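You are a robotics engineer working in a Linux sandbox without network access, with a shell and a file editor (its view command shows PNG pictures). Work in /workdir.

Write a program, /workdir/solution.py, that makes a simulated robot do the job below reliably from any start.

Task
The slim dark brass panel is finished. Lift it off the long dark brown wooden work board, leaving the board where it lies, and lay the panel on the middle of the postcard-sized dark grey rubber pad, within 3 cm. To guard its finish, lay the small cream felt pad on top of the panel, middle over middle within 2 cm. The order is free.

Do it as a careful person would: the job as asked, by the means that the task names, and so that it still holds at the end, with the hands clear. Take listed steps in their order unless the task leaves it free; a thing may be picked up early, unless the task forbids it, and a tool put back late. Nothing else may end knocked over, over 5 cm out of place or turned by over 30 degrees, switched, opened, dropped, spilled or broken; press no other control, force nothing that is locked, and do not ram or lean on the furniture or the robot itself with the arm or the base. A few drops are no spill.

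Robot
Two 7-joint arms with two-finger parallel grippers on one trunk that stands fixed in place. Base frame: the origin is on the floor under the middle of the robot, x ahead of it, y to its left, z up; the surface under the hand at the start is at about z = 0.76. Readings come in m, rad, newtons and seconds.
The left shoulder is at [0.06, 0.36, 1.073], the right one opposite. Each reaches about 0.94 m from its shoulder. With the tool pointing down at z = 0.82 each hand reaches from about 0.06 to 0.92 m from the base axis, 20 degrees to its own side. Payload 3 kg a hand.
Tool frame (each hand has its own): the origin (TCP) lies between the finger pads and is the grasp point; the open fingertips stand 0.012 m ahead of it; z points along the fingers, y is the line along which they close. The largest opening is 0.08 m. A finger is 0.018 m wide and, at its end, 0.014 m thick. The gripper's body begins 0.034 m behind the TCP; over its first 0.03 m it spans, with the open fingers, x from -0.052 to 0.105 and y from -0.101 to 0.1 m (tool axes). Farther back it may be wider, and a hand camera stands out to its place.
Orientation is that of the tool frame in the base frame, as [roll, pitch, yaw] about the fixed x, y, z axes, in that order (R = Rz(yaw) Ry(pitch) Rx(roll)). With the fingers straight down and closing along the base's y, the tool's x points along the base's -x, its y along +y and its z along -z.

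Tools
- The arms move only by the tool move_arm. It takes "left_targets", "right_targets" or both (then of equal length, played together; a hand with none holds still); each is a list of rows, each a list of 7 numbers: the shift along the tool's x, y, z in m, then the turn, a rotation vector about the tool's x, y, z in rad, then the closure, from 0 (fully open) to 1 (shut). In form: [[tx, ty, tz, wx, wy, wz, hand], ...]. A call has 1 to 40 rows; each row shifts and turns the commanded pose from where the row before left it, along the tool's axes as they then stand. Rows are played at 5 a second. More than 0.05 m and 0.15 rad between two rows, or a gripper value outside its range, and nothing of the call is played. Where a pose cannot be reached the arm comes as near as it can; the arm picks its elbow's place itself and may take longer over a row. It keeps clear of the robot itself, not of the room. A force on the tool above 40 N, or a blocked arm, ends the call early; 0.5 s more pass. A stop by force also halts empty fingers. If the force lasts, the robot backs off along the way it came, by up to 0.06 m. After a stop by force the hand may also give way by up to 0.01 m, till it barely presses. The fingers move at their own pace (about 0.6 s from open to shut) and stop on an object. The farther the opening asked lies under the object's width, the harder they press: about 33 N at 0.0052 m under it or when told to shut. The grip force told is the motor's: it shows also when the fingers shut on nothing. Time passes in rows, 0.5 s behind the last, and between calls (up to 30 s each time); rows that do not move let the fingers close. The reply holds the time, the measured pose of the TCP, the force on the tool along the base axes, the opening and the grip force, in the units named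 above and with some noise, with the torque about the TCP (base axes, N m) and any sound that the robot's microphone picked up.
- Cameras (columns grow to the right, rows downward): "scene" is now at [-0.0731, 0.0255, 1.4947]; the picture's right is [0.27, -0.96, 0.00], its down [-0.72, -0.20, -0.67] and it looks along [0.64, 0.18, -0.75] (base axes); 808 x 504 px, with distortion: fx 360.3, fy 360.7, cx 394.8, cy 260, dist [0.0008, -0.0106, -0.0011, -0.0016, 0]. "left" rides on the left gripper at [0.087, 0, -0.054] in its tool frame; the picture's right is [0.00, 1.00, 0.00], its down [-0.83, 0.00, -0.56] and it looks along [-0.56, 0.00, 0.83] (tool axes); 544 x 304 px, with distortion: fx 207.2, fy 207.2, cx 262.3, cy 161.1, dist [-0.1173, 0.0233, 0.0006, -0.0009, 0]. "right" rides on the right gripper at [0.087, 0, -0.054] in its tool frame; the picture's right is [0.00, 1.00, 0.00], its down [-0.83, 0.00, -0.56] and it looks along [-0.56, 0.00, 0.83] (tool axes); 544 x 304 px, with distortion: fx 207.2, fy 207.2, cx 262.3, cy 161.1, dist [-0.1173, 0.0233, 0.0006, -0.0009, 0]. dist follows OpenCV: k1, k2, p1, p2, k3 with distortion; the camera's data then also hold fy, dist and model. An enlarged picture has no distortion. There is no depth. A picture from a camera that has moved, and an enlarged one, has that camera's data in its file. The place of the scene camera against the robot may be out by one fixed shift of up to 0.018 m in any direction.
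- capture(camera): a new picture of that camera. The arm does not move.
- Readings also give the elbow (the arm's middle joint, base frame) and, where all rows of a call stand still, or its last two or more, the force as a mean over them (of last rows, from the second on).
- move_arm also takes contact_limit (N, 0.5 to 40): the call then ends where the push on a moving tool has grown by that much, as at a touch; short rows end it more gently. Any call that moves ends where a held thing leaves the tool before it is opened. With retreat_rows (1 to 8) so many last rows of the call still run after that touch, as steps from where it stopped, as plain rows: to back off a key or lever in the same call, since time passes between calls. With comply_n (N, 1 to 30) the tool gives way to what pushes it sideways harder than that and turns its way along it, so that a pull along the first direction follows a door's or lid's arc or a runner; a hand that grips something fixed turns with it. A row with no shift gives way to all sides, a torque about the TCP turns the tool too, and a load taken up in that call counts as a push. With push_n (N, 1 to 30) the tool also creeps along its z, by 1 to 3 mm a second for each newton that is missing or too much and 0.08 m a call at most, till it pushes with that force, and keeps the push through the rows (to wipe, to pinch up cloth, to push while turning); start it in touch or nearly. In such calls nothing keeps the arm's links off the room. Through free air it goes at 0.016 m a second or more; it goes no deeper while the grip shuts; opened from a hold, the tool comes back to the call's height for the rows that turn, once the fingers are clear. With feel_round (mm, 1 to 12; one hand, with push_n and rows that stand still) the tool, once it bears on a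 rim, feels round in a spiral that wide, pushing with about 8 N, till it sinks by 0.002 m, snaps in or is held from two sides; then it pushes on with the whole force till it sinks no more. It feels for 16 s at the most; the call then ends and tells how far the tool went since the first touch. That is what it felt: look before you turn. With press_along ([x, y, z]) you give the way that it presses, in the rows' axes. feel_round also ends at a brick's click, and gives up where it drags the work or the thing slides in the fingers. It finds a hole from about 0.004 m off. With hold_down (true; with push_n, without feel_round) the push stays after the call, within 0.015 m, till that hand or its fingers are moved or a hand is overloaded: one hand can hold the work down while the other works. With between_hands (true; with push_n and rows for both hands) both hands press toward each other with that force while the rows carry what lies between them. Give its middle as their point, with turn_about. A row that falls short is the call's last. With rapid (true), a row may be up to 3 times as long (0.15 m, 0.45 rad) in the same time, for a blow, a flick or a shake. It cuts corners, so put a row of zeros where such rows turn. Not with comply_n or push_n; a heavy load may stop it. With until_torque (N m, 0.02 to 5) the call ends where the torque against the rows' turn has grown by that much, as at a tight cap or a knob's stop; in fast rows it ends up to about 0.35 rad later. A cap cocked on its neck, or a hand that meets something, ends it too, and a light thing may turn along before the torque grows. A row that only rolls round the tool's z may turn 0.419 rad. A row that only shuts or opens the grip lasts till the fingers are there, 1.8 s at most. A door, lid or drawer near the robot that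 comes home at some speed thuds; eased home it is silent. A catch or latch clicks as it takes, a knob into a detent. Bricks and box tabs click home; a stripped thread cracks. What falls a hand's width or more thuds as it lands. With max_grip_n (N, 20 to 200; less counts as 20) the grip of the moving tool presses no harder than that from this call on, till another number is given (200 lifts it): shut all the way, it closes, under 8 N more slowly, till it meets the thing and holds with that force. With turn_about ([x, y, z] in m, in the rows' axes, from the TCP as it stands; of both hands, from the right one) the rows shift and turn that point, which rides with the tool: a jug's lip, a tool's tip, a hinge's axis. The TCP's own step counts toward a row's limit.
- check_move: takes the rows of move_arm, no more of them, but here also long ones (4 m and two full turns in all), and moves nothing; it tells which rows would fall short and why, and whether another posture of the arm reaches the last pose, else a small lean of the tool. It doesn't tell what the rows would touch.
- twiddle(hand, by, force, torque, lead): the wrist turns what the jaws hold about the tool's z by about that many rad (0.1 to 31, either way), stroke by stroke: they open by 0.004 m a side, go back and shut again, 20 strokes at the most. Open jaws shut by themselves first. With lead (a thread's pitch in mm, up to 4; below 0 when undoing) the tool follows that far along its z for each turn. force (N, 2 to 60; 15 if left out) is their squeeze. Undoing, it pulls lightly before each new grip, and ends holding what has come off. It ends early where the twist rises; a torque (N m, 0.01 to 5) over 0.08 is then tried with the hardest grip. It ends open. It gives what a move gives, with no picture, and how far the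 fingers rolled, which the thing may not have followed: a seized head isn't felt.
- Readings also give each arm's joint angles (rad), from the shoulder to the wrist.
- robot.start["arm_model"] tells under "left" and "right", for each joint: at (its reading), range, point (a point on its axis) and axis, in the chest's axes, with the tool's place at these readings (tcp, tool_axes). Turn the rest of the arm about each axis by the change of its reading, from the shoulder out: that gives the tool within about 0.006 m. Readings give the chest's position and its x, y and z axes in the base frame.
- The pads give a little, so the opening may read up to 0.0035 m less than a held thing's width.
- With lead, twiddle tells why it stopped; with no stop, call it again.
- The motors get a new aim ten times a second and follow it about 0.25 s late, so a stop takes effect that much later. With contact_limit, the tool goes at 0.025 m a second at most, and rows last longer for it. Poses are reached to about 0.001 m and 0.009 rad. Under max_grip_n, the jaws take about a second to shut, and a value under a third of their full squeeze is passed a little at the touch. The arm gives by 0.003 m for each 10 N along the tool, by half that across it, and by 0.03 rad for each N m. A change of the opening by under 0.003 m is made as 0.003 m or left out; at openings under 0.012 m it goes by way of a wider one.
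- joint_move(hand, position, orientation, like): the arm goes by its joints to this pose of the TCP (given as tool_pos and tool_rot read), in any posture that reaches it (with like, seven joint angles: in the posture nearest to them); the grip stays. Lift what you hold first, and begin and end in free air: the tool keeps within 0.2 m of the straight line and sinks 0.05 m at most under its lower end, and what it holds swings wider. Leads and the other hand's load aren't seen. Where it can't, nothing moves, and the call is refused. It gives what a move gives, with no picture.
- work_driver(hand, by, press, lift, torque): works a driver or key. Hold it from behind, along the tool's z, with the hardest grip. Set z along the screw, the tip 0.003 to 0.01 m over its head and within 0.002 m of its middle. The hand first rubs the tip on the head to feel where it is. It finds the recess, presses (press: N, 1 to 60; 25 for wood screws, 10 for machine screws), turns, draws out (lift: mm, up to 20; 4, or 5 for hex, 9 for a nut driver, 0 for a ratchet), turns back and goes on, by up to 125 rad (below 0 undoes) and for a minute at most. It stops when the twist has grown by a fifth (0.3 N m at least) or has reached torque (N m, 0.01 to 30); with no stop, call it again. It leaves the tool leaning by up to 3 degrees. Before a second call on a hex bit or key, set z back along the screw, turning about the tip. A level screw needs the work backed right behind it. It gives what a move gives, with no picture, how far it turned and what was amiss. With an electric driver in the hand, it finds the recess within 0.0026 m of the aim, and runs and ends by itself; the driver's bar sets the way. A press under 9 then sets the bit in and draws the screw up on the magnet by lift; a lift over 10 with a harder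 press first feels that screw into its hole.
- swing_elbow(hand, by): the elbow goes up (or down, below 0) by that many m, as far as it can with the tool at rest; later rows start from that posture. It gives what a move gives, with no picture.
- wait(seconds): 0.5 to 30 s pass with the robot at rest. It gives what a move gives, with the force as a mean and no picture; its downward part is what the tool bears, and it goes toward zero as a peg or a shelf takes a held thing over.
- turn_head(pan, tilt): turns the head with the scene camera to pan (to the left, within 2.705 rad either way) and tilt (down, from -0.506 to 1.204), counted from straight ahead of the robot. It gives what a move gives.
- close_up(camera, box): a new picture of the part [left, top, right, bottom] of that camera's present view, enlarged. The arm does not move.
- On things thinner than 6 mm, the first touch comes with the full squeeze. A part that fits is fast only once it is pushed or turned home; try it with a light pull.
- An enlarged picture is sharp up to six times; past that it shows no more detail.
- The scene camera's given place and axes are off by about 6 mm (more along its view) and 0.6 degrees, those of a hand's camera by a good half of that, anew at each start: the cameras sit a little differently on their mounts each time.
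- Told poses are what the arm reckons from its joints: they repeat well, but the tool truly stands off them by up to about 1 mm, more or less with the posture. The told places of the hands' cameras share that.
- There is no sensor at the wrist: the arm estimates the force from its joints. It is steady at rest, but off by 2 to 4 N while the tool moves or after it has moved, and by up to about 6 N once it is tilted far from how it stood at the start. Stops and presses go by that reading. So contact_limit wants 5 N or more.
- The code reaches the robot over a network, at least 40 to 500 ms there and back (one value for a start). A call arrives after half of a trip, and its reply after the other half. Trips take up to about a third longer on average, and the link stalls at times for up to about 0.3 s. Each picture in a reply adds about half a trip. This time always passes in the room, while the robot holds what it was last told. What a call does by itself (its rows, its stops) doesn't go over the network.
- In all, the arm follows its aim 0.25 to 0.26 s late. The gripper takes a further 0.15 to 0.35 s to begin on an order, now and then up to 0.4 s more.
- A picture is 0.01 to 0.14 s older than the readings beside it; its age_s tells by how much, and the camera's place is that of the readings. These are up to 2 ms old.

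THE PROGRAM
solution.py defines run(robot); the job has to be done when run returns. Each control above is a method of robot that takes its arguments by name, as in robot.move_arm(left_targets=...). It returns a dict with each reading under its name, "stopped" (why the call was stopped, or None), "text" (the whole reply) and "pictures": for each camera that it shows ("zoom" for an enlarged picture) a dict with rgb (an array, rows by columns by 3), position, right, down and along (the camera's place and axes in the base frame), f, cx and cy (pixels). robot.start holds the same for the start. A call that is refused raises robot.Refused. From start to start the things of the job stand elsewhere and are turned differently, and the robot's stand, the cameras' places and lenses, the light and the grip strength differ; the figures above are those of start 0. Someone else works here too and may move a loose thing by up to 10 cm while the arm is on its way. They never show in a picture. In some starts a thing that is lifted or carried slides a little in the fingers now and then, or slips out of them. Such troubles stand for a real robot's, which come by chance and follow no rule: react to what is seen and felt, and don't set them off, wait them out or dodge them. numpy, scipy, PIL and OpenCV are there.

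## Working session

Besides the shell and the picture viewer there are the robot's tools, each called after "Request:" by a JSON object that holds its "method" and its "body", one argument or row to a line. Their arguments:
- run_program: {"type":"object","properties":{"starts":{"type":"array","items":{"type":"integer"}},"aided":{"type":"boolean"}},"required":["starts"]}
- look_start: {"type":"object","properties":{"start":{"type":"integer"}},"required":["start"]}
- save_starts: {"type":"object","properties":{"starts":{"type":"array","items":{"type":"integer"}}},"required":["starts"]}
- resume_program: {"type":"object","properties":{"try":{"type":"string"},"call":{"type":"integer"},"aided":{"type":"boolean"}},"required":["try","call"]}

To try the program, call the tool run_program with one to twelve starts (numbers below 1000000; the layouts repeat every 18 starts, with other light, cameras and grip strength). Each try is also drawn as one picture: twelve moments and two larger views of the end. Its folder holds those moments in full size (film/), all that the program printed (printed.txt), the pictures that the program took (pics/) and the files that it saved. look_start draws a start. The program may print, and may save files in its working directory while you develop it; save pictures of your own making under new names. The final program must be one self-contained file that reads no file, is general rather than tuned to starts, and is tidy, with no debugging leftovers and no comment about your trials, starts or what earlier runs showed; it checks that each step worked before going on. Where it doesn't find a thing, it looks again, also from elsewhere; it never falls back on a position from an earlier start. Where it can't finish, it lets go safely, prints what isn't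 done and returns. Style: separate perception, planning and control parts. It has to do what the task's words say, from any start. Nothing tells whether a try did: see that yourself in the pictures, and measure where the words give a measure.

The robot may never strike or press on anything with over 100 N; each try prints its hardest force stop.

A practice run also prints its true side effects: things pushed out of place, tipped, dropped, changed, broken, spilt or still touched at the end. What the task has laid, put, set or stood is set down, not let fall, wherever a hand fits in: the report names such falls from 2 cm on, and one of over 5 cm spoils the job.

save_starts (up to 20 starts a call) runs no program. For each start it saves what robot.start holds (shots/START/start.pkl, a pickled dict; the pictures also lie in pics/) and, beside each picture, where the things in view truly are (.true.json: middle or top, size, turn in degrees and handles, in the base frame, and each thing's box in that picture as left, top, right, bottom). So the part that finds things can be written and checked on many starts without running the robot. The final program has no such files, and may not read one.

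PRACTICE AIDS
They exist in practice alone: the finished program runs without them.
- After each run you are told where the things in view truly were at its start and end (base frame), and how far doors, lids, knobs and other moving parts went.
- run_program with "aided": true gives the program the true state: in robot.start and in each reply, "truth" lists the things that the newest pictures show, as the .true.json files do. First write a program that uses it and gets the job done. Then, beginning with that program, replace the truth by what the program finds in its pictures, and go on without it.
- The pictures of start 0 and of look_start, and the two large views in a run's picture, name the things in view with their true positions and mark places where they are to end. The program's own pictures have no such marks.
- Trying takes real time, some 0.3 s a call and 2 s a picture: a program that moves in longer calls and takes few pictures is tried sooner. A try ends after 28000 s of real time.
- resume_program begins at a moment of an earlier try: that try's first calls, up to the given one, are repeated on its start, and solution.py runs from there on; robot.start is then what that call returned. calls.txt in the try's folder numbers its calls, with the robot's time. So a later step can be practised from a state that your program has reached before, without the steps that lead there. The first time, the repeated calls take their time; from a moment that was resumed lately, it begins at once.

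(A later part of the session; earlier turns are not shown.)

View /workdir/my/sheet0.png

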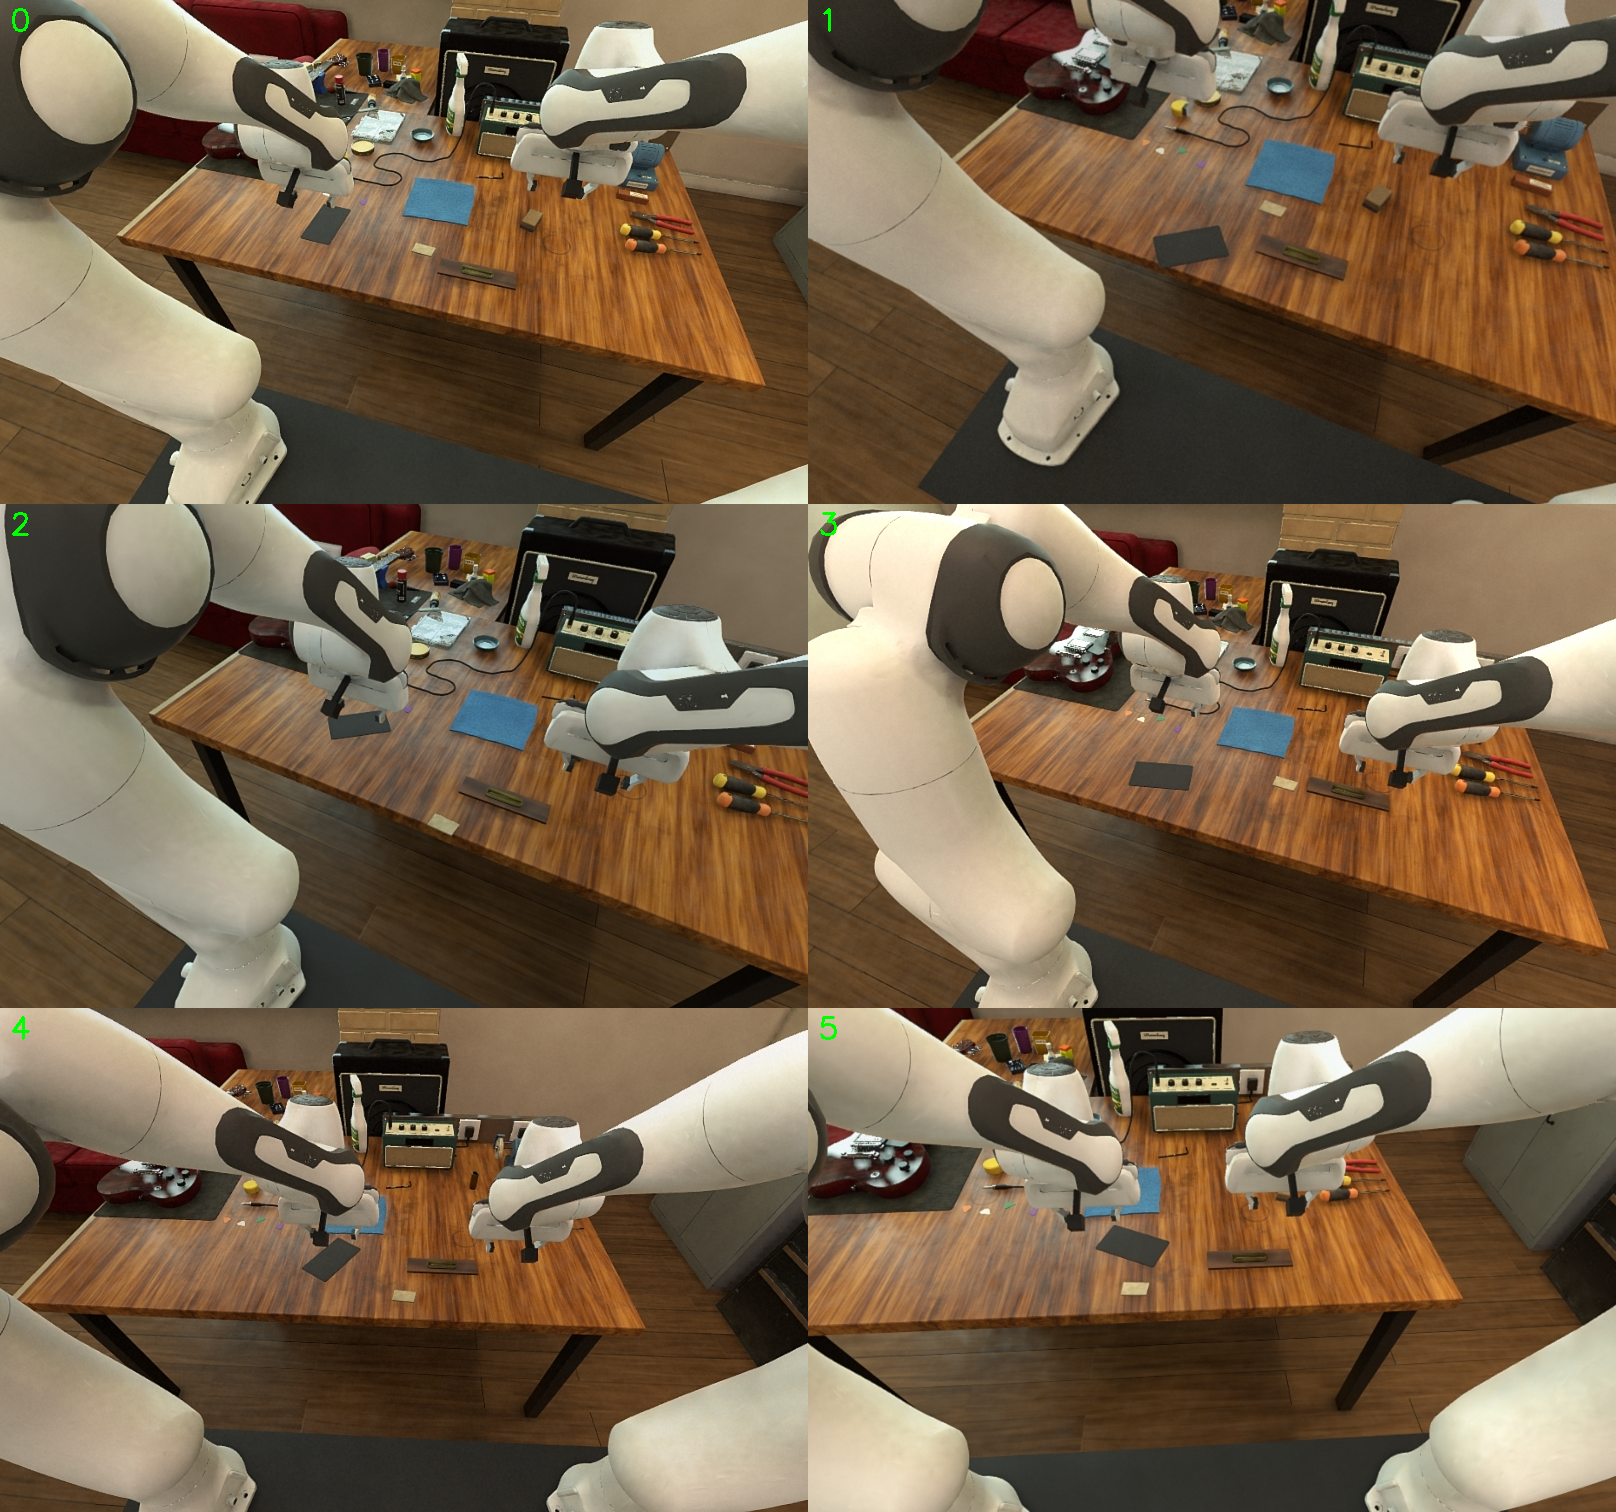

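View /workdir/my/sheet1.png

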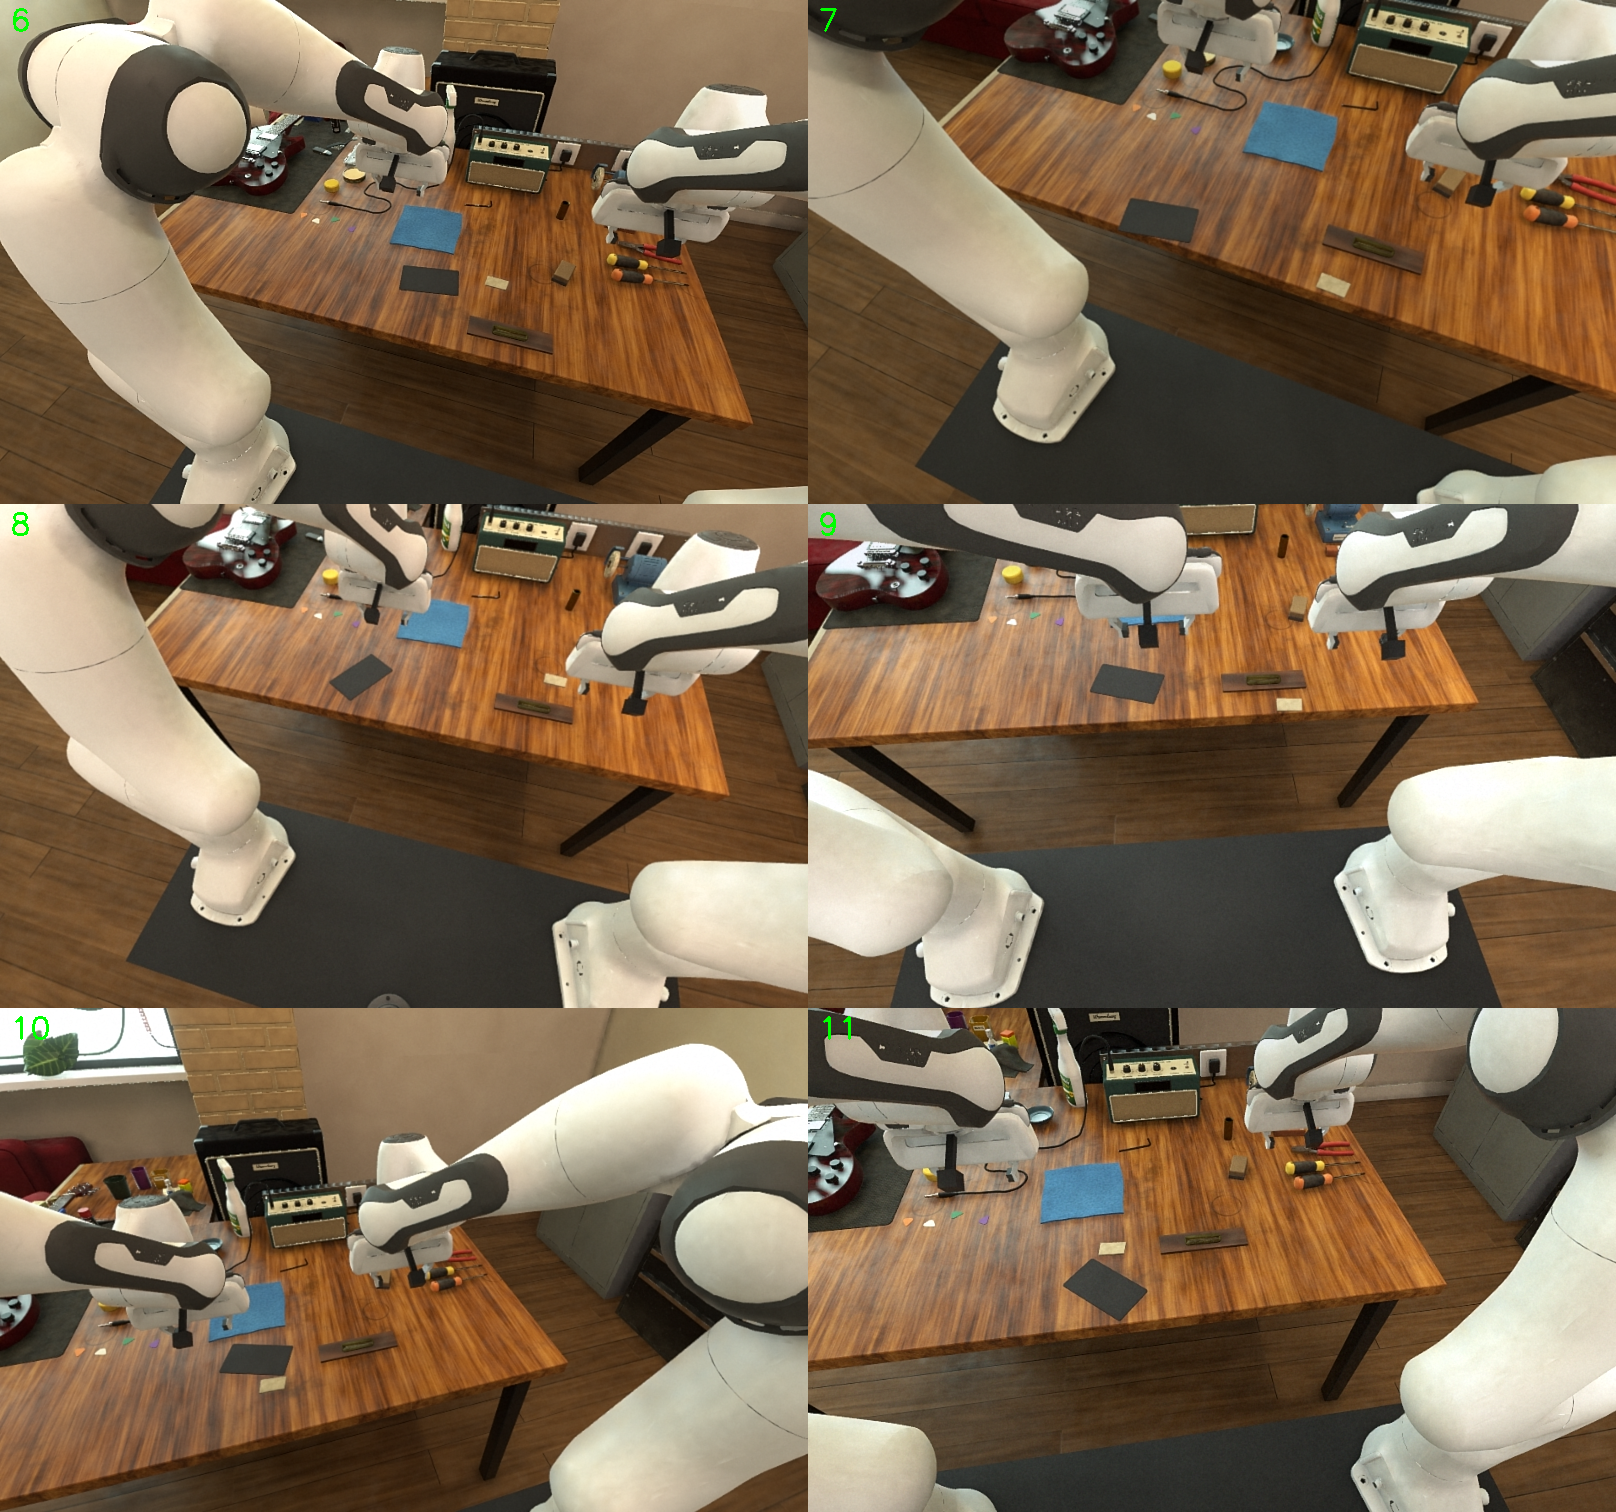

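View /workdir/my/sheet2.png

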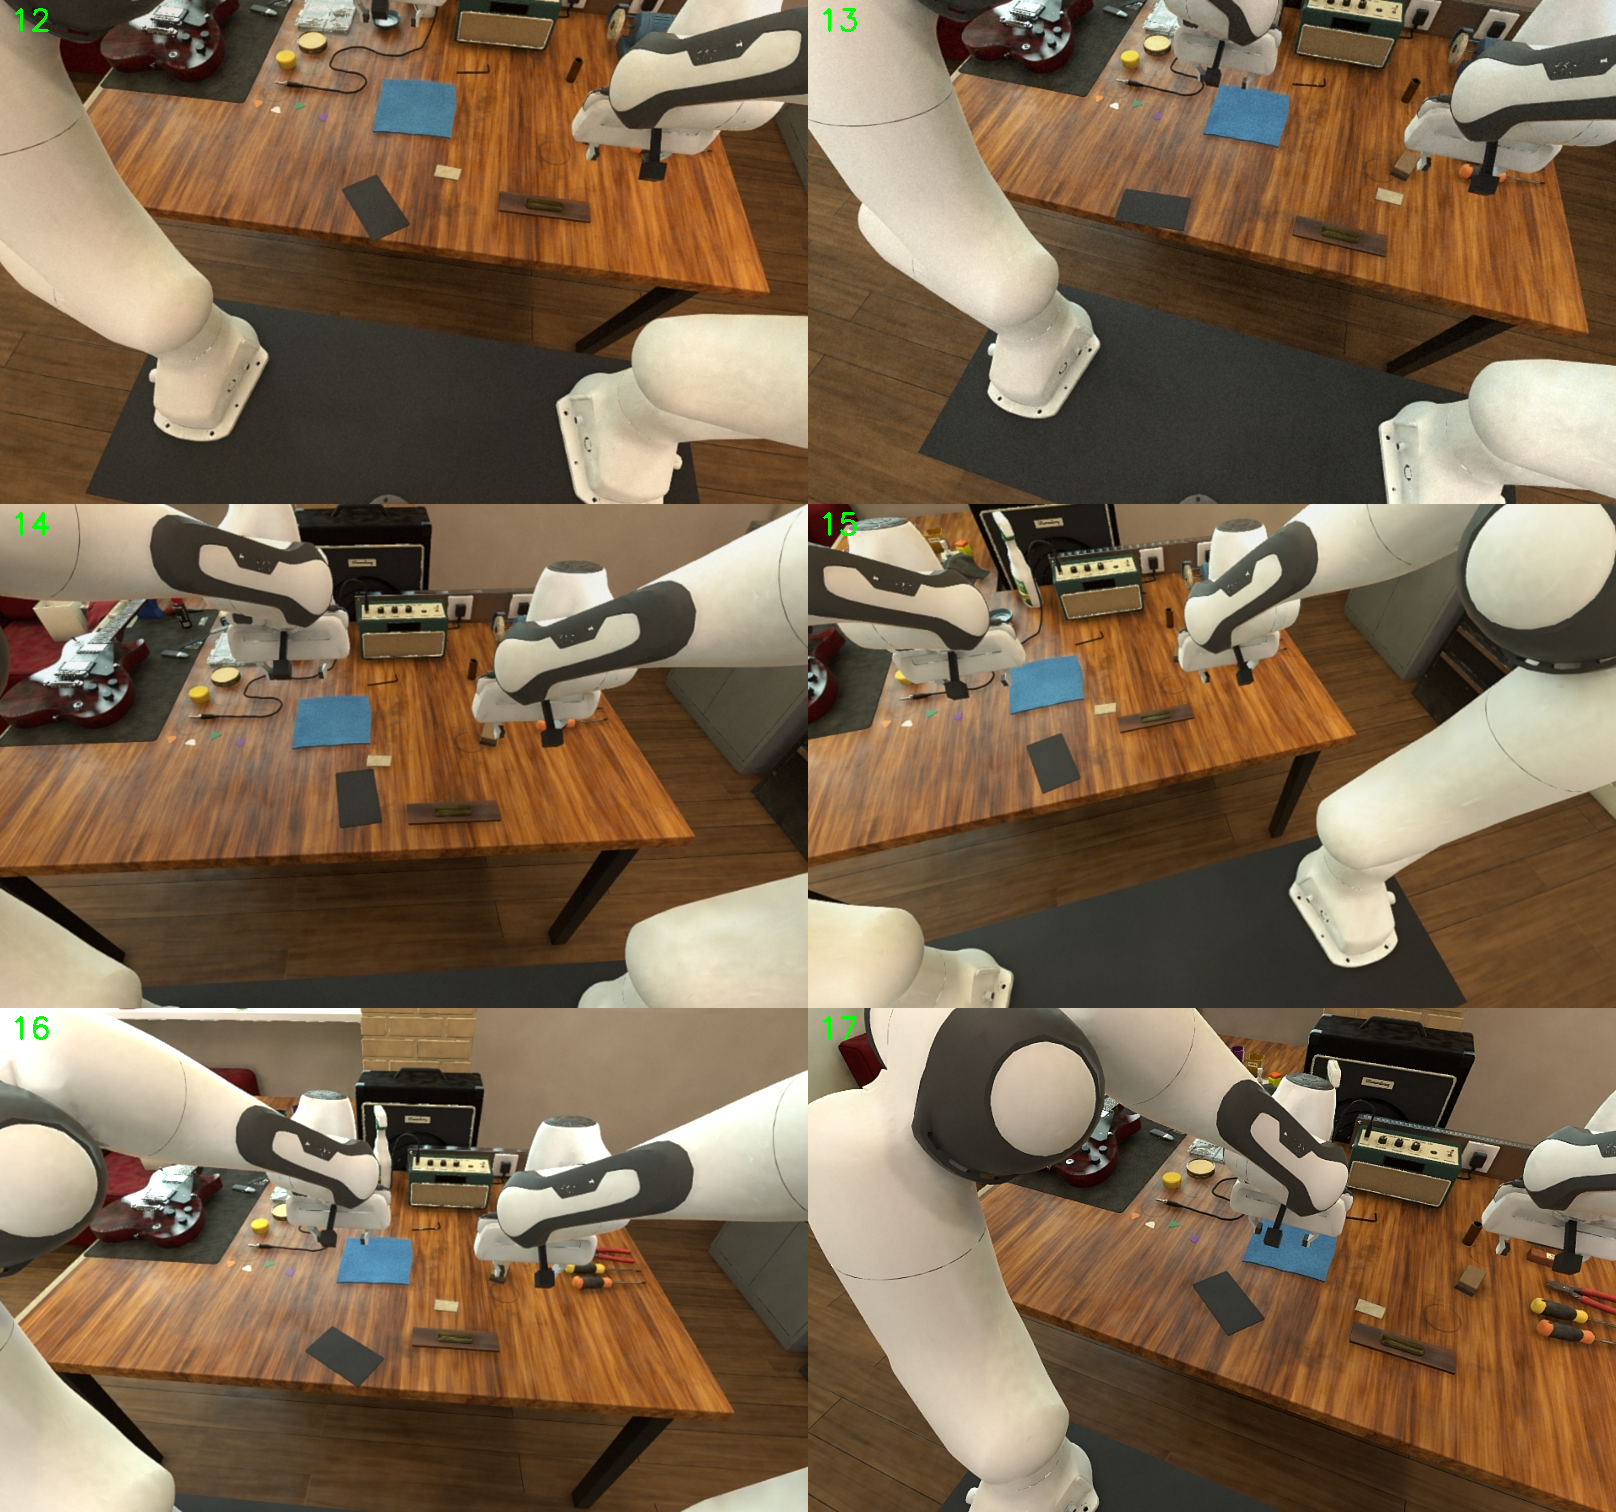

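```bash
cd /workdir; cat > solution.py <<'EOF'
import numpy as np, pickle
from scipy.spatial.transform import Rotation as Rot

def down(yaw):
    return Rot.from_euler('xyz',[np.pi,0,np.pi+yaw])

def rows_to(p,R,p1,R1,g):
    d=p1-p; w=(R.inv()*R1).as_rotvec()
    n=int(max(1,np.ceil(np.linalg.norm(d)/0.04),np.ceil(np.linalg.norm(w)/0.14)))
    rows=[]
    for i in range(n):
        Ri=R*Rot.from_rotvec(w*i/n)
        rows.append([*map(float,Ri.inv().apply(d/n)),*map(float,w/n),g])
    return rows

def run(robot):
    st={'r':robot.start}
    log=[]
    def go(h,p,yaw,g=0.0,**k):
        r=st['r']
        rows=rows_to(np.array(r[h+'_tool_pos']),Rot.from_euler('xyz',r[h+'_tool_rot']),np.array(p),down(yaw),g)
        r=robot.move_arm(**{h+'_targets':rows},**k)
        st['r']=r
        print('go',h,np.round(p,4),round(yaw,3),'->',r[h+'_tool_pos'],r[h+'_tool_rot'],r['stopped'],r['time'],list(r['pictures']),r[h+'_finger_gap'],r[h+'_contact_force'])
        log.append(r)
        return r
    T={t['name']:t for t in robot.start['truth']['things']} if isinstance(robot.start['truth'],dict) and 'things' in robot.start['truth'] else None
    print(type(robot.start['truth']), str(robot.start['truth'])[:300])
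    if T is None: T={t['name']:t for t in robot.start['truth']}
    pl=np.array(T['brass control plate']['centre']); fe=np.array(T['felt pad']['centre']); pa=np.array(T['parts pad']['centre'])
    r=go('right',[0.45,-0.45,1.05],0)
    print(r['text'])
    c=robot.check_move(left_targets=[[ -0.1,-0.7,0.2,0,0,0,0]]); print(c)
    c=robot.check_move(left_targets=[[ -0.1,-0.3,0.2,0,0,1.57,0]]); print(c)
    r=robot.capture(camera='scene'); print(r.keys(), r['text']); log.append(r)
    r=robot.close_up(camera='scene',box=[400,220,540,310]); print(r['text'], {k:(v.shape if k=='rgb' else v) for k,v in r['pictures']['zoom'].items()}); log.append(r)
    for h in (0.15,0.08,0.04):
        go('left',[pl[0],pl[1],pl[2]+h],np.pi/2,0.45)
        r=robot.close_up(camera='left',box=[150,50,390,300]); print(r['text'], {k:(v.shape if k=='rgb' else v) for k,v in r['pictures']['zoom'].items()}); log.append(r)
    go('left',[pl[0],pl[1],pl[2]+0.08],np.pi/2,0.45)
    go('left',[pl[0],pl[1],pl[2]+0.08],0,0.45)
    log.append(robot.close_up(camera='left',box=[100,50,440,300]))
    go('left',[pl[0],pl[1],pl[2]+0.08],-np.pi/2,0.45)
    log.append(robot.close_up(camera='left',box=[150,50,390,300]))
    go('left',[fe[0],fe[1],fe[2]+0.08],-np.pi/2,0.3)
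    log.append(robot.close_up(camera='left',box=[150,50,390,300]))
    go('left',[pa[0],pa[1],pa[2]+0.08],0,0.3)
    log.append(robot.close_up(camera='left',box=[100,20,440,300]))
    pickle.dump(log,open('explore.pkl','wb'))
EOF
```

```text
(no output)
```

Request:
{"method": "run_program", "body": {
  "starts": [0],
  "aided": true
}}

```text
start 0: the program ran to its end; ended at 23 s after 20 calls; force stops 0; side effects: none; picture: runs/002_start0/film.png
truly, at the start (base frame, m): brass control plate middle [0.58, -0.022, 0.768], turned -90.0 degrees; parts pad middle [0.654, 0.433, 0.761], turned 177.0 degrees; felt pad middle [0.627, 0.13, 0.762], turned -90.0 degrees; rosewood blank middle [0.58, -0.022, 0.763], turned -90.0 degrees; guitar pick middle [0.781, 0.358, 0.761], turned 60.0 degrees; guitar pick middle [0.783, 0.484, 0.761], turned -40.0 degrees; sanding block middle [0.82, -0.152, 0.773], turned -20.0 degrees; guitar pick middle [0.809, 0.428, 0.761], turned 10.0 degrees; guitar pick middle [0.798, 0.541, 0.761], turned -90.0 degrees; guitar jack plug middle [0.88, 0.478, 0.767], turned 177.0 degrees
truly, at the end (base frame, m): brass control plate middle [0.58, -0.022, 0.768], turned -90.0 degrees; parts pad middle [0.654, 0.433, 0.761], turned 177.0 degrees; felt pad middle [0.627, 0.13, 0.762], turned -90.0 degrees; guitar pick middle [0.783, 0.484, 0.761], turned -40.0 degrees; guitar pick middle [0.781, 0.358, 0.761], turned 60.0 degrees; guitar pick middle [0.809, 0.428, 0.761], turned 10.0 degrees; guitar jack plug middle [0.88, 0.478, 0.767], turned 177.0 degrees; foam wax applicator middle [0.97, 0.51, 0.773]; buffing cloth middle [0.853, 0.128, 0.763], its own corners [[0.746, 0.224, 0.763], [0.754, 0.027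, 0.763], [0.953, 0.035, 0.763], [0.945, 0.232, 0.763]], 100% lying open; wax tin middle [1.065, 0.46, 0.769], turned -90.0 degrees; guitar lead middle [1.046, 0.236, 0.812]; cross screwdriver middle [0.8, -0.51, 0.775], turned -82.0 degrees
]}, {'name': 'cross screwdriver', 'centre': [0.8, -0.51, 0.775], 'size': [0.204, 0.034, 0.031], 'yaw': -82.0, 'tilt': 0, 'foot_top_z': [0.76, 0.791], 'handles': [[0.792, -0.454, 0.775]]}], 'pictures': {}}
dict_keys(['stopped', 'text', 'taken', 'truth', 'pictures']) taken
5.63 times; it has an f, cx and cy of its own {'position': array([-0.0731,  0.0255,  1.4947]), 'right': array([ 0.2703, -0.9628,  0.    ]), 'down': array([-0.7185, -0.2017, -0.6657]), 'along': array([ 0.6409,  0.18  , -0.7463]), 'f': 2027.0, 'cx': -20.3, 'cy': 224.8, 'age_s': 0.026, 'rgb': (507, 808, 3)}
go left [ 0.58  -0.022  0.918] 1.571 -> [0.5801, -0.0214, 0.9189] [3.138, 0.002, -1.566] None 6.4 [] 0.0439 [-1.7, 0.9, -0.1]
1.12 times; it has an f, cx and cy of its own {'position': array([ 0.5799, -0.1086,  0.9711]), 'right': array([-1.    , -0.0023,  0.0047]), 'down': array([7.000e-04, 8.242e-01, 5.663e-01]), 'along': array([-0.0052,  0.5663, -0.8241]), 'f': 232.2, 'cx': 261.3, 'cy': 135.3, 'age_s': 0.029, 'rgb': (307, 544, 3)}
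go left [ 0.58  -0.022  0.848] 1.571 -> [0.5802, -0.0218, 0.8478] [-3.141, -0.004, -1.569] None 7.7 [] 0.0439 [-0.2, 0.5, 0.2]
1.12 times; it has an f, cx and cy of its own {'position': array([ 0.5803, -0.1083,  0.9006]), 'right': array([-1.0e+00, -3.0e-04,  1.4e-03]), 'down': array([5.000e-04, 8.282e-01, 5.604e-01]), 'along': array([-0.0013,  0.5604, -0.8282]), 'f': 232.2, 'cx': 261.3, 'cy': 135.3, 'age_s': 0.033, 'rgb': (307, 544, 3)}
go left [ 0.58  -0.022  0.808] 1.571 -> [0.5799, -0.0223, 0.8072] [-3.138, 0.002, -1.58] None 9.1 [] 0.0439 [-0.6, 0.9, -0.4]
1.12 times; it has an f, cx and cy of its own {'position': array([ 0.5787, -0.1082,  0.8596]), 'right': array([-1.    ,  0.0081, -0.0027]), 'down': array([0.0052, 0.8251, 0.565 ]), 'along': array([ 0.0069,  0.565 , -0.8251]), 'f': 232.2, 'cx': 261.3, 'cy': 135.3, 'age_s': 0.017, 'rgb': (307, 544, 3)}
go left [ 0.58  -0.022  0.848] 1.571 -> [0.5808, -0.0217, 0.8484] [-3.138, 0.002, -1.569] None 10.5 [] 0.0439 [-1.2, 0.5, -0.5]
go left [ 0.58  -0.022  0.848] 0 -> [0.5788, -0.0223, 0.8487] [3.138, -0.006, 3.14] None 13.7 [] 0.0439 [-0.6, 1.3, 0.4]
go left [ 0.58  -0.022  0.848] -1.571 -> [0.5803, -0.0215, 0.8471] [-3.141, 0.005, 1.567] None 17.0 [] 0.0439 [-0.2, 1.2, 1.0]
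go left [0.627 0.13  0.842] -1.571 -> [0.6265, 0.1293, 0.8422] [3.141, 0.002, 1.576] None 18.7 [] 0.0559 [-1.7, 0.3, -0.2]
go left [0.654 0.433 0.841] 0 -> [0.6537, 0.4326, 0.8417] [3.14, 0.002, 3.142] None 22.7 [] 0.0559 [-0.5, -0.4, 0.3]
```

```bash
cd /workdir; ls runs/002_start0 runs/002_start0/pics; cut -c1-700 runs/002_start0/printed.txt | head -40; cat runs/002_start0/calls.txt | cut -c1-200; ls
```

```text
runs/002_start0:
calls.txt
explore.pkl
film
film.png
pics
printed.txt
solution.py

runs/002_start0/pics:
000_left.json
000_left.png
000_right.json
000_right.png
000_scene.json
000_scene.png
004_scene.json
004_scene.png
005_zoom.json
005_zoom.png
007_zoom.json
007_zoom.png
009_zoom.json
009_zoom.png
012_zoom.json
012_zoom.png
015_zoom.json
015_zoom.png
018_zoom.json
018_zoom.png
020_zoom.json
020_zoom.png
023_zoom.json
023_zoom.png
<class 'list'> [{'name': 'brass control plate', 'centre': [0.58, -0.022, 0.768], 'size': [0.084, 0.028, 0.003], 'yaw': -90.0, 'tilt': 0, 'foot_top_z': [0.767, 0.77]}, {'name': 'parts pad', 'centre': [0.654, 0.433, 0.761], 'size': [0.16, 0.092, 0.002], 'yaw': 177.0, 'tilt': 0, 'foot_top_z': [0.76, 0.762]}, {'name':
go right [ 0.45 -0.45  1.05] 0 -> [0.4504, -0.4508, 1.0499] [3.138, 0.0, 3.142] None 2.4 [] 0.08 [0.8, 2.2, -2.6]
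time: 2.4
left_tool_pos: [0.5144, 0.3781, 0.9736]
left_tool_rot: [-3.141, 0.0, 3.142]
left_contact_force: [0.4, 1.4, -1.0]
left_wrist_torque: [-0.2, 0.0, 0.11]
left_finger_gap: 0.08
left_finger_force: 0.0
left_joint angles: [-0.065, -0.136, 0.024, 2.503, 0.003, 0.775, -0.044]
left_elbow: [0.099, 0.36, 1.3969]
right_tool_pos: [0.4504, -0.4508, 1.0499]
right_tool_rot: [3.138, 0.0, 3.142]
right_contact_force: [0.8, 2.2, -2.6]
right_wrist_torque: [-0.23, 0.08, 0.01]
right_finger_gap: 0.08
right_finger_force: 0.0
right_joint angles: [0.023, -0.436, -0.241, 2.564, -0.115, 1.005, -0.136]
right_elbow: [-0.001, -0.381, 1.393]
right joints allow a turn about the tool's z of: [3.142, -4.189]
chest position: [0.0, 0.0, 1.0731]
chest axes: [[1.0, -0.0001, -0.0002], [0.0001, 1.0, -0.0001], [0.0002, 0.0001, 1.0]]
head pan, tilt: [0.274, 0.843]
{'stopped': None, 'text': 'left hand would fall short: row 1 (row 1: the arm is stretched; short by 0.092 m and 0.0 rad; no clear posture reaches the last pose from here)', 'left hand would fall short': 'row 1 (row 1: the arm is stretched; short by 0.092 m and 0.0 rad; no clear posture reaches the last pose from here)', 'truth': [{'name': 'brass control plate', 'centre': [0.58, -0.022, 0.768], 'size': [0.084, 0.028, 0.003], 'yaw': -90.0, 'tilt': 0, 'foot_top_z': [0.767, 0.77]}, {'name': 'parts pad', 'centre': [0.654, 0.433, 0.761], 'size': [0.16, 0.092, 0.002], 'yaw': 177.0, 'tilt': 0, 'foot_top_z': [0.76, 0.762]}, {'name': 'felt pad', 'centre': [0.627, 0.13, 0.762], 'size': [0.063, 0.039, 0
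{'stopped': None, 'text': 'every row is in reach', 'every row is in reach': '', 'truth': [{'name': 'brass control plate', 'centre': [0.58, -0.022, 0.768], 'size': [0.084, 0.028, 0.003], 'yaw': -90.0, 'tilt': 0, 'foot_top_z': [0.767, 0.77]}, {'name': 'parts pad', 'centre': [0.654, 0.433, 0.761], 'size': [0.16, 0.092, 0.002], 'yaw': 177.0, 'tilt': 0, 'foot_top_z': [0.76, 0.762]}, {'name': 'felt pad', 'centre': [0.627, 0.13, 0.762], 'size': [0.063, 0.039, 0.004], 'yaw': -90.0, 'tilt': 0, 'foot_top_z': [0.76, 0.764]}, {'name': 'guitar pick', 'centre': [0.781, 0.358, 0.761], 'size': [0.023, 0.027, 0.002], 'yaw': 60.0, 'tilt': 0, 'foot_top_z': [0.76, 0.761]}, {'name': 'guitar pick', 'centre': [0.7
dict_keys(['stopped', 'text', 'taken', 'truth', 'pictures']) taken
5.63 times; it has an f, cx and cy of its own {'position': array([-0.0731,  0.0255,  1.4947]), 'right': array([ 0.2703, -0.9628,  0.    ]), 'down': array([-0.7185, -0.2017, -0.6657]), 'along': array([ 0.6409,  0.18  , -0.7463]), 'f': 2027.0, 'cx': -20.3, 'cy': 224.8, 'age_s': 0.026, 'rgb': (507, 808, 3)}
go left [ 0.58  -0.022  0.918] 1.571 -> [0.5801, -0.0214, 0.9189] [3.138, 0.002, -1.566] None 6.4 [] 0.0439 [-1.7, 0.9, -0.1]
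1.12 times; it has an f, cx and cy of its own {'position': array([ 0.5799, -0.1086,  0.9711]), 'right': array([-1.    , -0.0023,  0.0047]), 'down': array([7.000e-04, 8.242e-01, 5.663e-01]), 'along': array([-0.0052,  0.5663, -0.8241]), 'f': 232.2, 'cx': 261.3, 'cy': 135.3, 'age_s': 0.029, 'rgb': (307, 544, 3)}
go left [ 0.58  -0.022  0.848] 1.571 -> [0.5802, -0.0218, 0.8478] [-3.141, -0.004, -1.569] None 7.7 [] 0.0439 [-0.2, 0.5, 0.2]
1.12 times; it has an f, cx and cy of its own {'position': array([ 0.5803, -0.1083,  0.9006]), 'right': array([-1.0e+00, -3.0e-04,  1.4e-03]), 'down': array([5.000e-04, 8.282e-01, 5.604e-01]), 'along': array([-0.0013,  0.5604, -0.8282]), 'f': 232.2, 'cx': 261.3, 'cy': 135.3, 'age_s': 0.033, 'rgb': (307, 544, 3)}
go left [ 0.58  -0.022  0.808] 1.571 -> [0.5799, -0.0223, 0.8072] [-3.138, 0.002, -1.58] None 9.1 [] 0.0439 [-0.6, 0.9, -0.4]
1.12 times; it has an f, cx and cy of its own {'position': array([ 0.5787, -0.1082,  0.8596]), 'right': array([-1.    ,  0.0081, -0.0027]), 'down': array([0.0052, 0.8251, 0.565 ]), 'along': array([ 0.0069,  0.565 , -0.8251]), 'f': 232.2, 'cx': 261.3, 'cy': 135.3, 'age_s': 0.017, 'rgb': (307, 544, 3)}
go left [ 0.58  -0.022  0.848] 1.571 -> [0.5808, -0.0217, 0.8484] [-3.138, 0.002, -1.569] None 10.5 [] 0.0439 [-1.2, 0.5, -0.5]
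go left [ 0.58  -0.022  0.848] 0 -> [0.5788, -0.0223, 0.8487] [3.138, -0.006, 3.14] None 13.7 [] 0.0439 [-0.6, 1.3, 0.4]
go left [ 0.58  -0.022  0.848] -1.571 -> [0.5803, -0.0215, 0.8471] [-3.141, 0.005, 1.567] None 17.0 [] 0.0439 [-0.2, 1.2, 1.0]
go left [0.627 0.13  0.842] -1.571 -> [0.6265, 0.1293, 0.8422] [3.141, 0.002, 1.576] None 18.7 [] 0.0559 [-1.7, 0.3, -0.2]
go left [0.654 0.433 0.841] 0 -> [0.6537, 0.4326, 0.8417] [3.14, 0.002, 3.142] None 22.7 [] 0.0559 [-0.5, -0.4, 0.3]
1 2.4 s move_arm
2 2.6 s check_move
3 2.7 s check_move
4 2.9 s capture
5 3.1 s close_up
6 6.4 s move_arm
7 6.6 s close_up
8 7.7 s move_arm
9 7.9 s close_up
10 9.1 s move_arm
11 9.3 s close_up
12 10.5 s move_arm
13 13.7 s move_arm
14 13.8 s close_up
15 17.0 s move_arm
16 17.1 s close_up
17 18.7 s move_arm
18 18.8 s close_up
19 22.7 s move_arm
20 22.9 s close_up
my
pics
runs
shots
solution.py
start0
```

View /workdir/runs/002_start0/film.png

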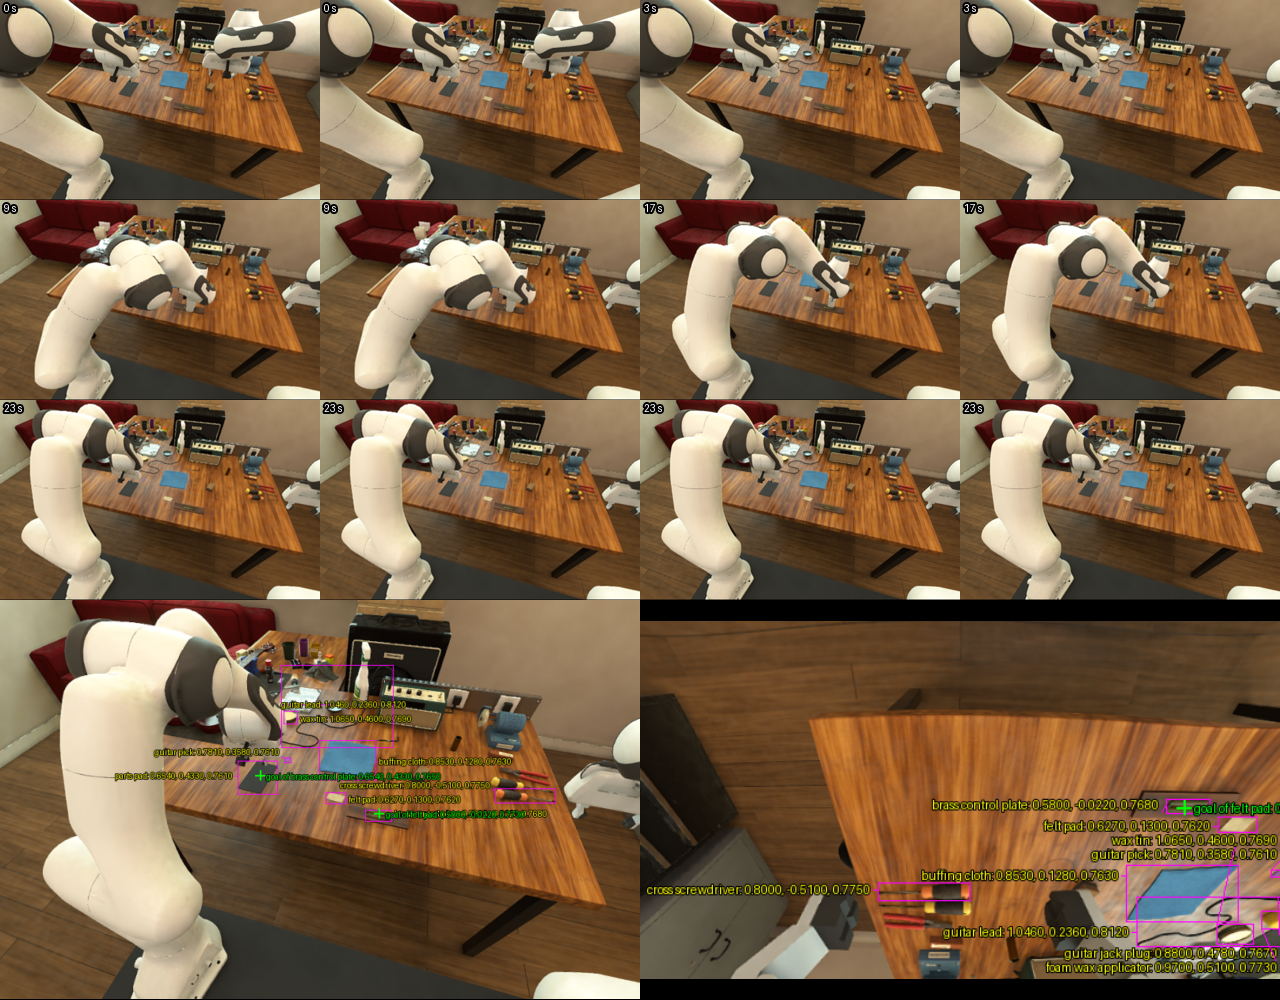

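```bash
cd /workdir; python3 -c "
import cv2,glob,numpy as np
fs=sorted(glob.glob('runs/002_start0/pics/*zoom.png'))
ims=[cv2.resize(cv2.imread(f),(680,384)) for f in fs]
cv2.imwrite('my/z.png',np.vstack([np.hstack(ims[i:i+2]) for i in range(0,8,2)]))
"
```

```text
(no output)
```

View /workdir/my/z.png

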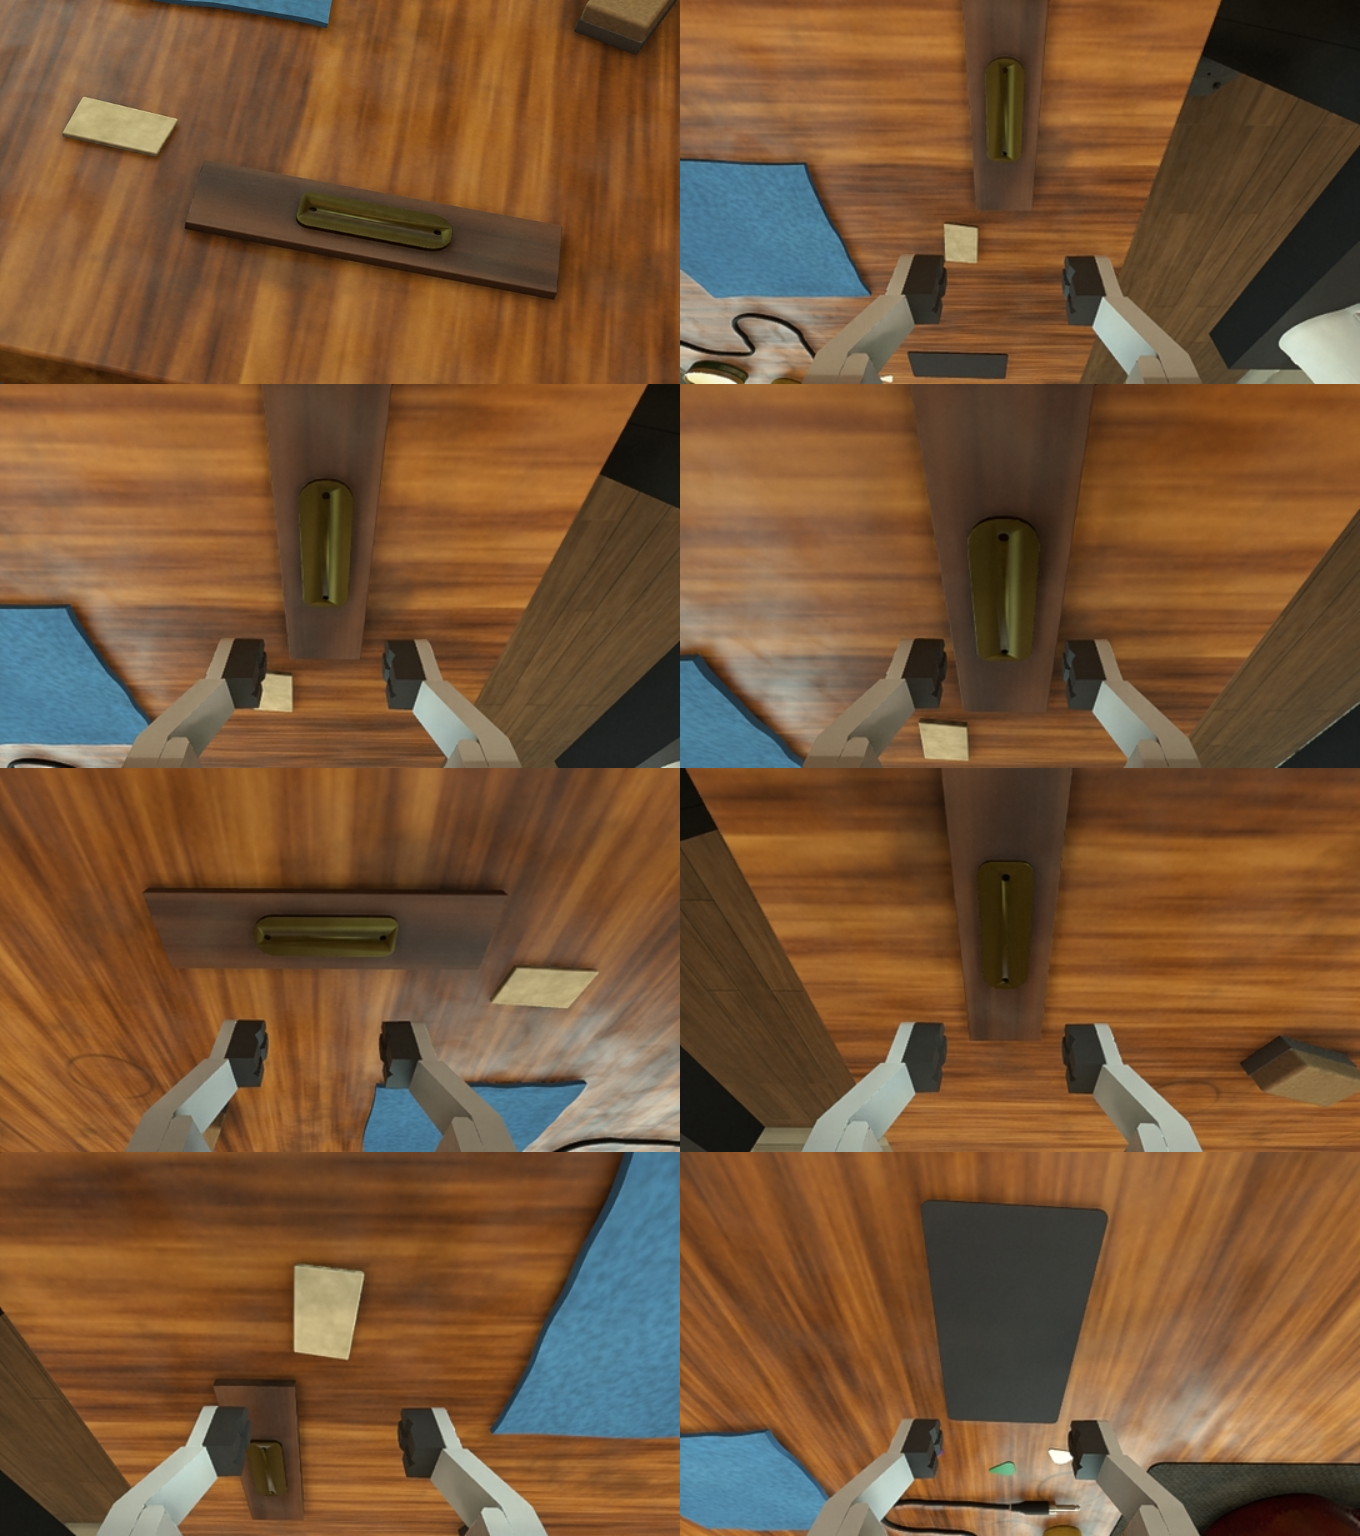

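```bash
cd /workdir; cat > solution.py <<'EOF'
import numpy as np, pickle
from scipy.spatial.transform import Rotation as Rot

def down(yaw):
    return Rot.from_euler('xyz',[np.pi,0,np.pi+yaw])

def rows_to(p,R,p1,R1,g,step=0.04):
    d=p1-p; w=(R.inv()*R1).as_rotvec()
    n=int(max(1,np.ceil(np.linalg.norm(d)/step),np.ceil(np.linalg.norm(w)/0.14)))
    rows=[]
    for i in range(n):
        Ri=R*Rot.from_rotvec(w*i/n)
        rows.append([*map(float,Ri.inv().apply(d/n)),*map(float,w/n),g])
    return rows

def run(robot):
    st={'r':robot.start}
    log=[]
    def show(tag,h,r):
        print(tag,r[h+'_tool_pos'],r[h+'_tool_rot'],r['stopped'],r['time'],'gap',r[h+'_finger_gap'],r[h+'_finger_force'],r[h+'_contact_force'],{k:v for k,v in r.items() if not k.startswith(('left_','right','chest','head','truth','text','time','stopped','pictures'))})
    def go(h,p,yaw,g=0.0,step=0.04,still=0,**k):
        r=st['r']
        rows=rows_to(np.array(r[h+'_tool_pos']),Rot.from_euler('xyz',r[h+'_tool_rot']),np.array(p),down(yaw),g,step)
        rows+= [[0,0,0,0,0,0,g]]*still
        r=robot.move_arm(**{h+'_targets':rows},**k)
        st['r']=r
        show('go %s'%np.round(p,4),h,r)
        return r
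    def raw(h,rows,**k):
        r=robot.move_arm(**{h+'_targets':rows},**k); st['r']=r; show('raw',h,r); return r
    def look():
        r=robot.capture(camera='left'); log.append(r)
        for t in r['truth']:
            if t['name'] in('brass control plate','felt pad','rosewood blank','parts pad'): print('    ',t['name'],t['centre'],t['yaw'],t['tilt'],t['foot_top_z'])
    T={t['name']:t for t in robot.start['truth']}
    pl=np.array(T['brass control plate']['centre']); fe=np.array(T['felt pad']['centre']); pa=np.array(T['parts pad']['centre'])
    go('right',[0.45,-0.45,1.05],0)
    h='left'
    def pick(c,z,w,yaw):
        g=1-(w+0.014)/0.08
        go(h,[c[0],c[1],z+0.09],yaw,g); look()
        go(h,[c[0],c[1],z+0.012+0.012],yaw,g)
        go(h,[c[0],c[1],z+0.012+0.010],yaw,g,still=2); look()
        r=go(h,[c[0],c[1],z+0.012-0.006],yaw,g,step=0.002,contact_limit=6)
        print(r['text'][:200])
        show('wait',h,robot.wait(seconds=0.5))
        raw(h,[[0,0,-0.001,0,0,0,g],[0,0,0,0,0,0,g],[0,0,0,0,0,0,g]])
        raw(h,[[0,0,0,0,0,0,1]],max_grip_n=25); look()
        raw(h,[[0,0,-0.005,0,0,0,1],[0,0,-0.015,0,0,0,1],[0,0,-0.02,0,0,0,1]]); look()
    def place(c,z,w,yaw):
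        g=1-(w+0.012)/0.08
        go(h,[c[0],c[1],z+0.06],yaw,1); look()
        go(h,[c[0],c[1],z+0.012+0.010],yaw,1,still=2); look()
        r=go(h,[c[0],c[1],z+0.012-0.006],yaw,1,step=0.002,contact_limit=6); look()
        raw(h,[[0,0,0,0,0,0,g]])
        raw(h,[[0,0,-0.01,0,0,0,g],[0,0,-0.03,0,0,0,g],[0,0,-0.04,0,0,0,g]]); look()
    pick(pl,0.767,0.028,-np.pi/2)
    place(pa,0.762,0.028,0)
    pick(fe,0.760,0.039,-np.pi/2)
    place(pa,0.765,0.039,0)
    pickle.dump(log,open('explore.pkl','wb'))
EOF
```

```text
(no output)
```

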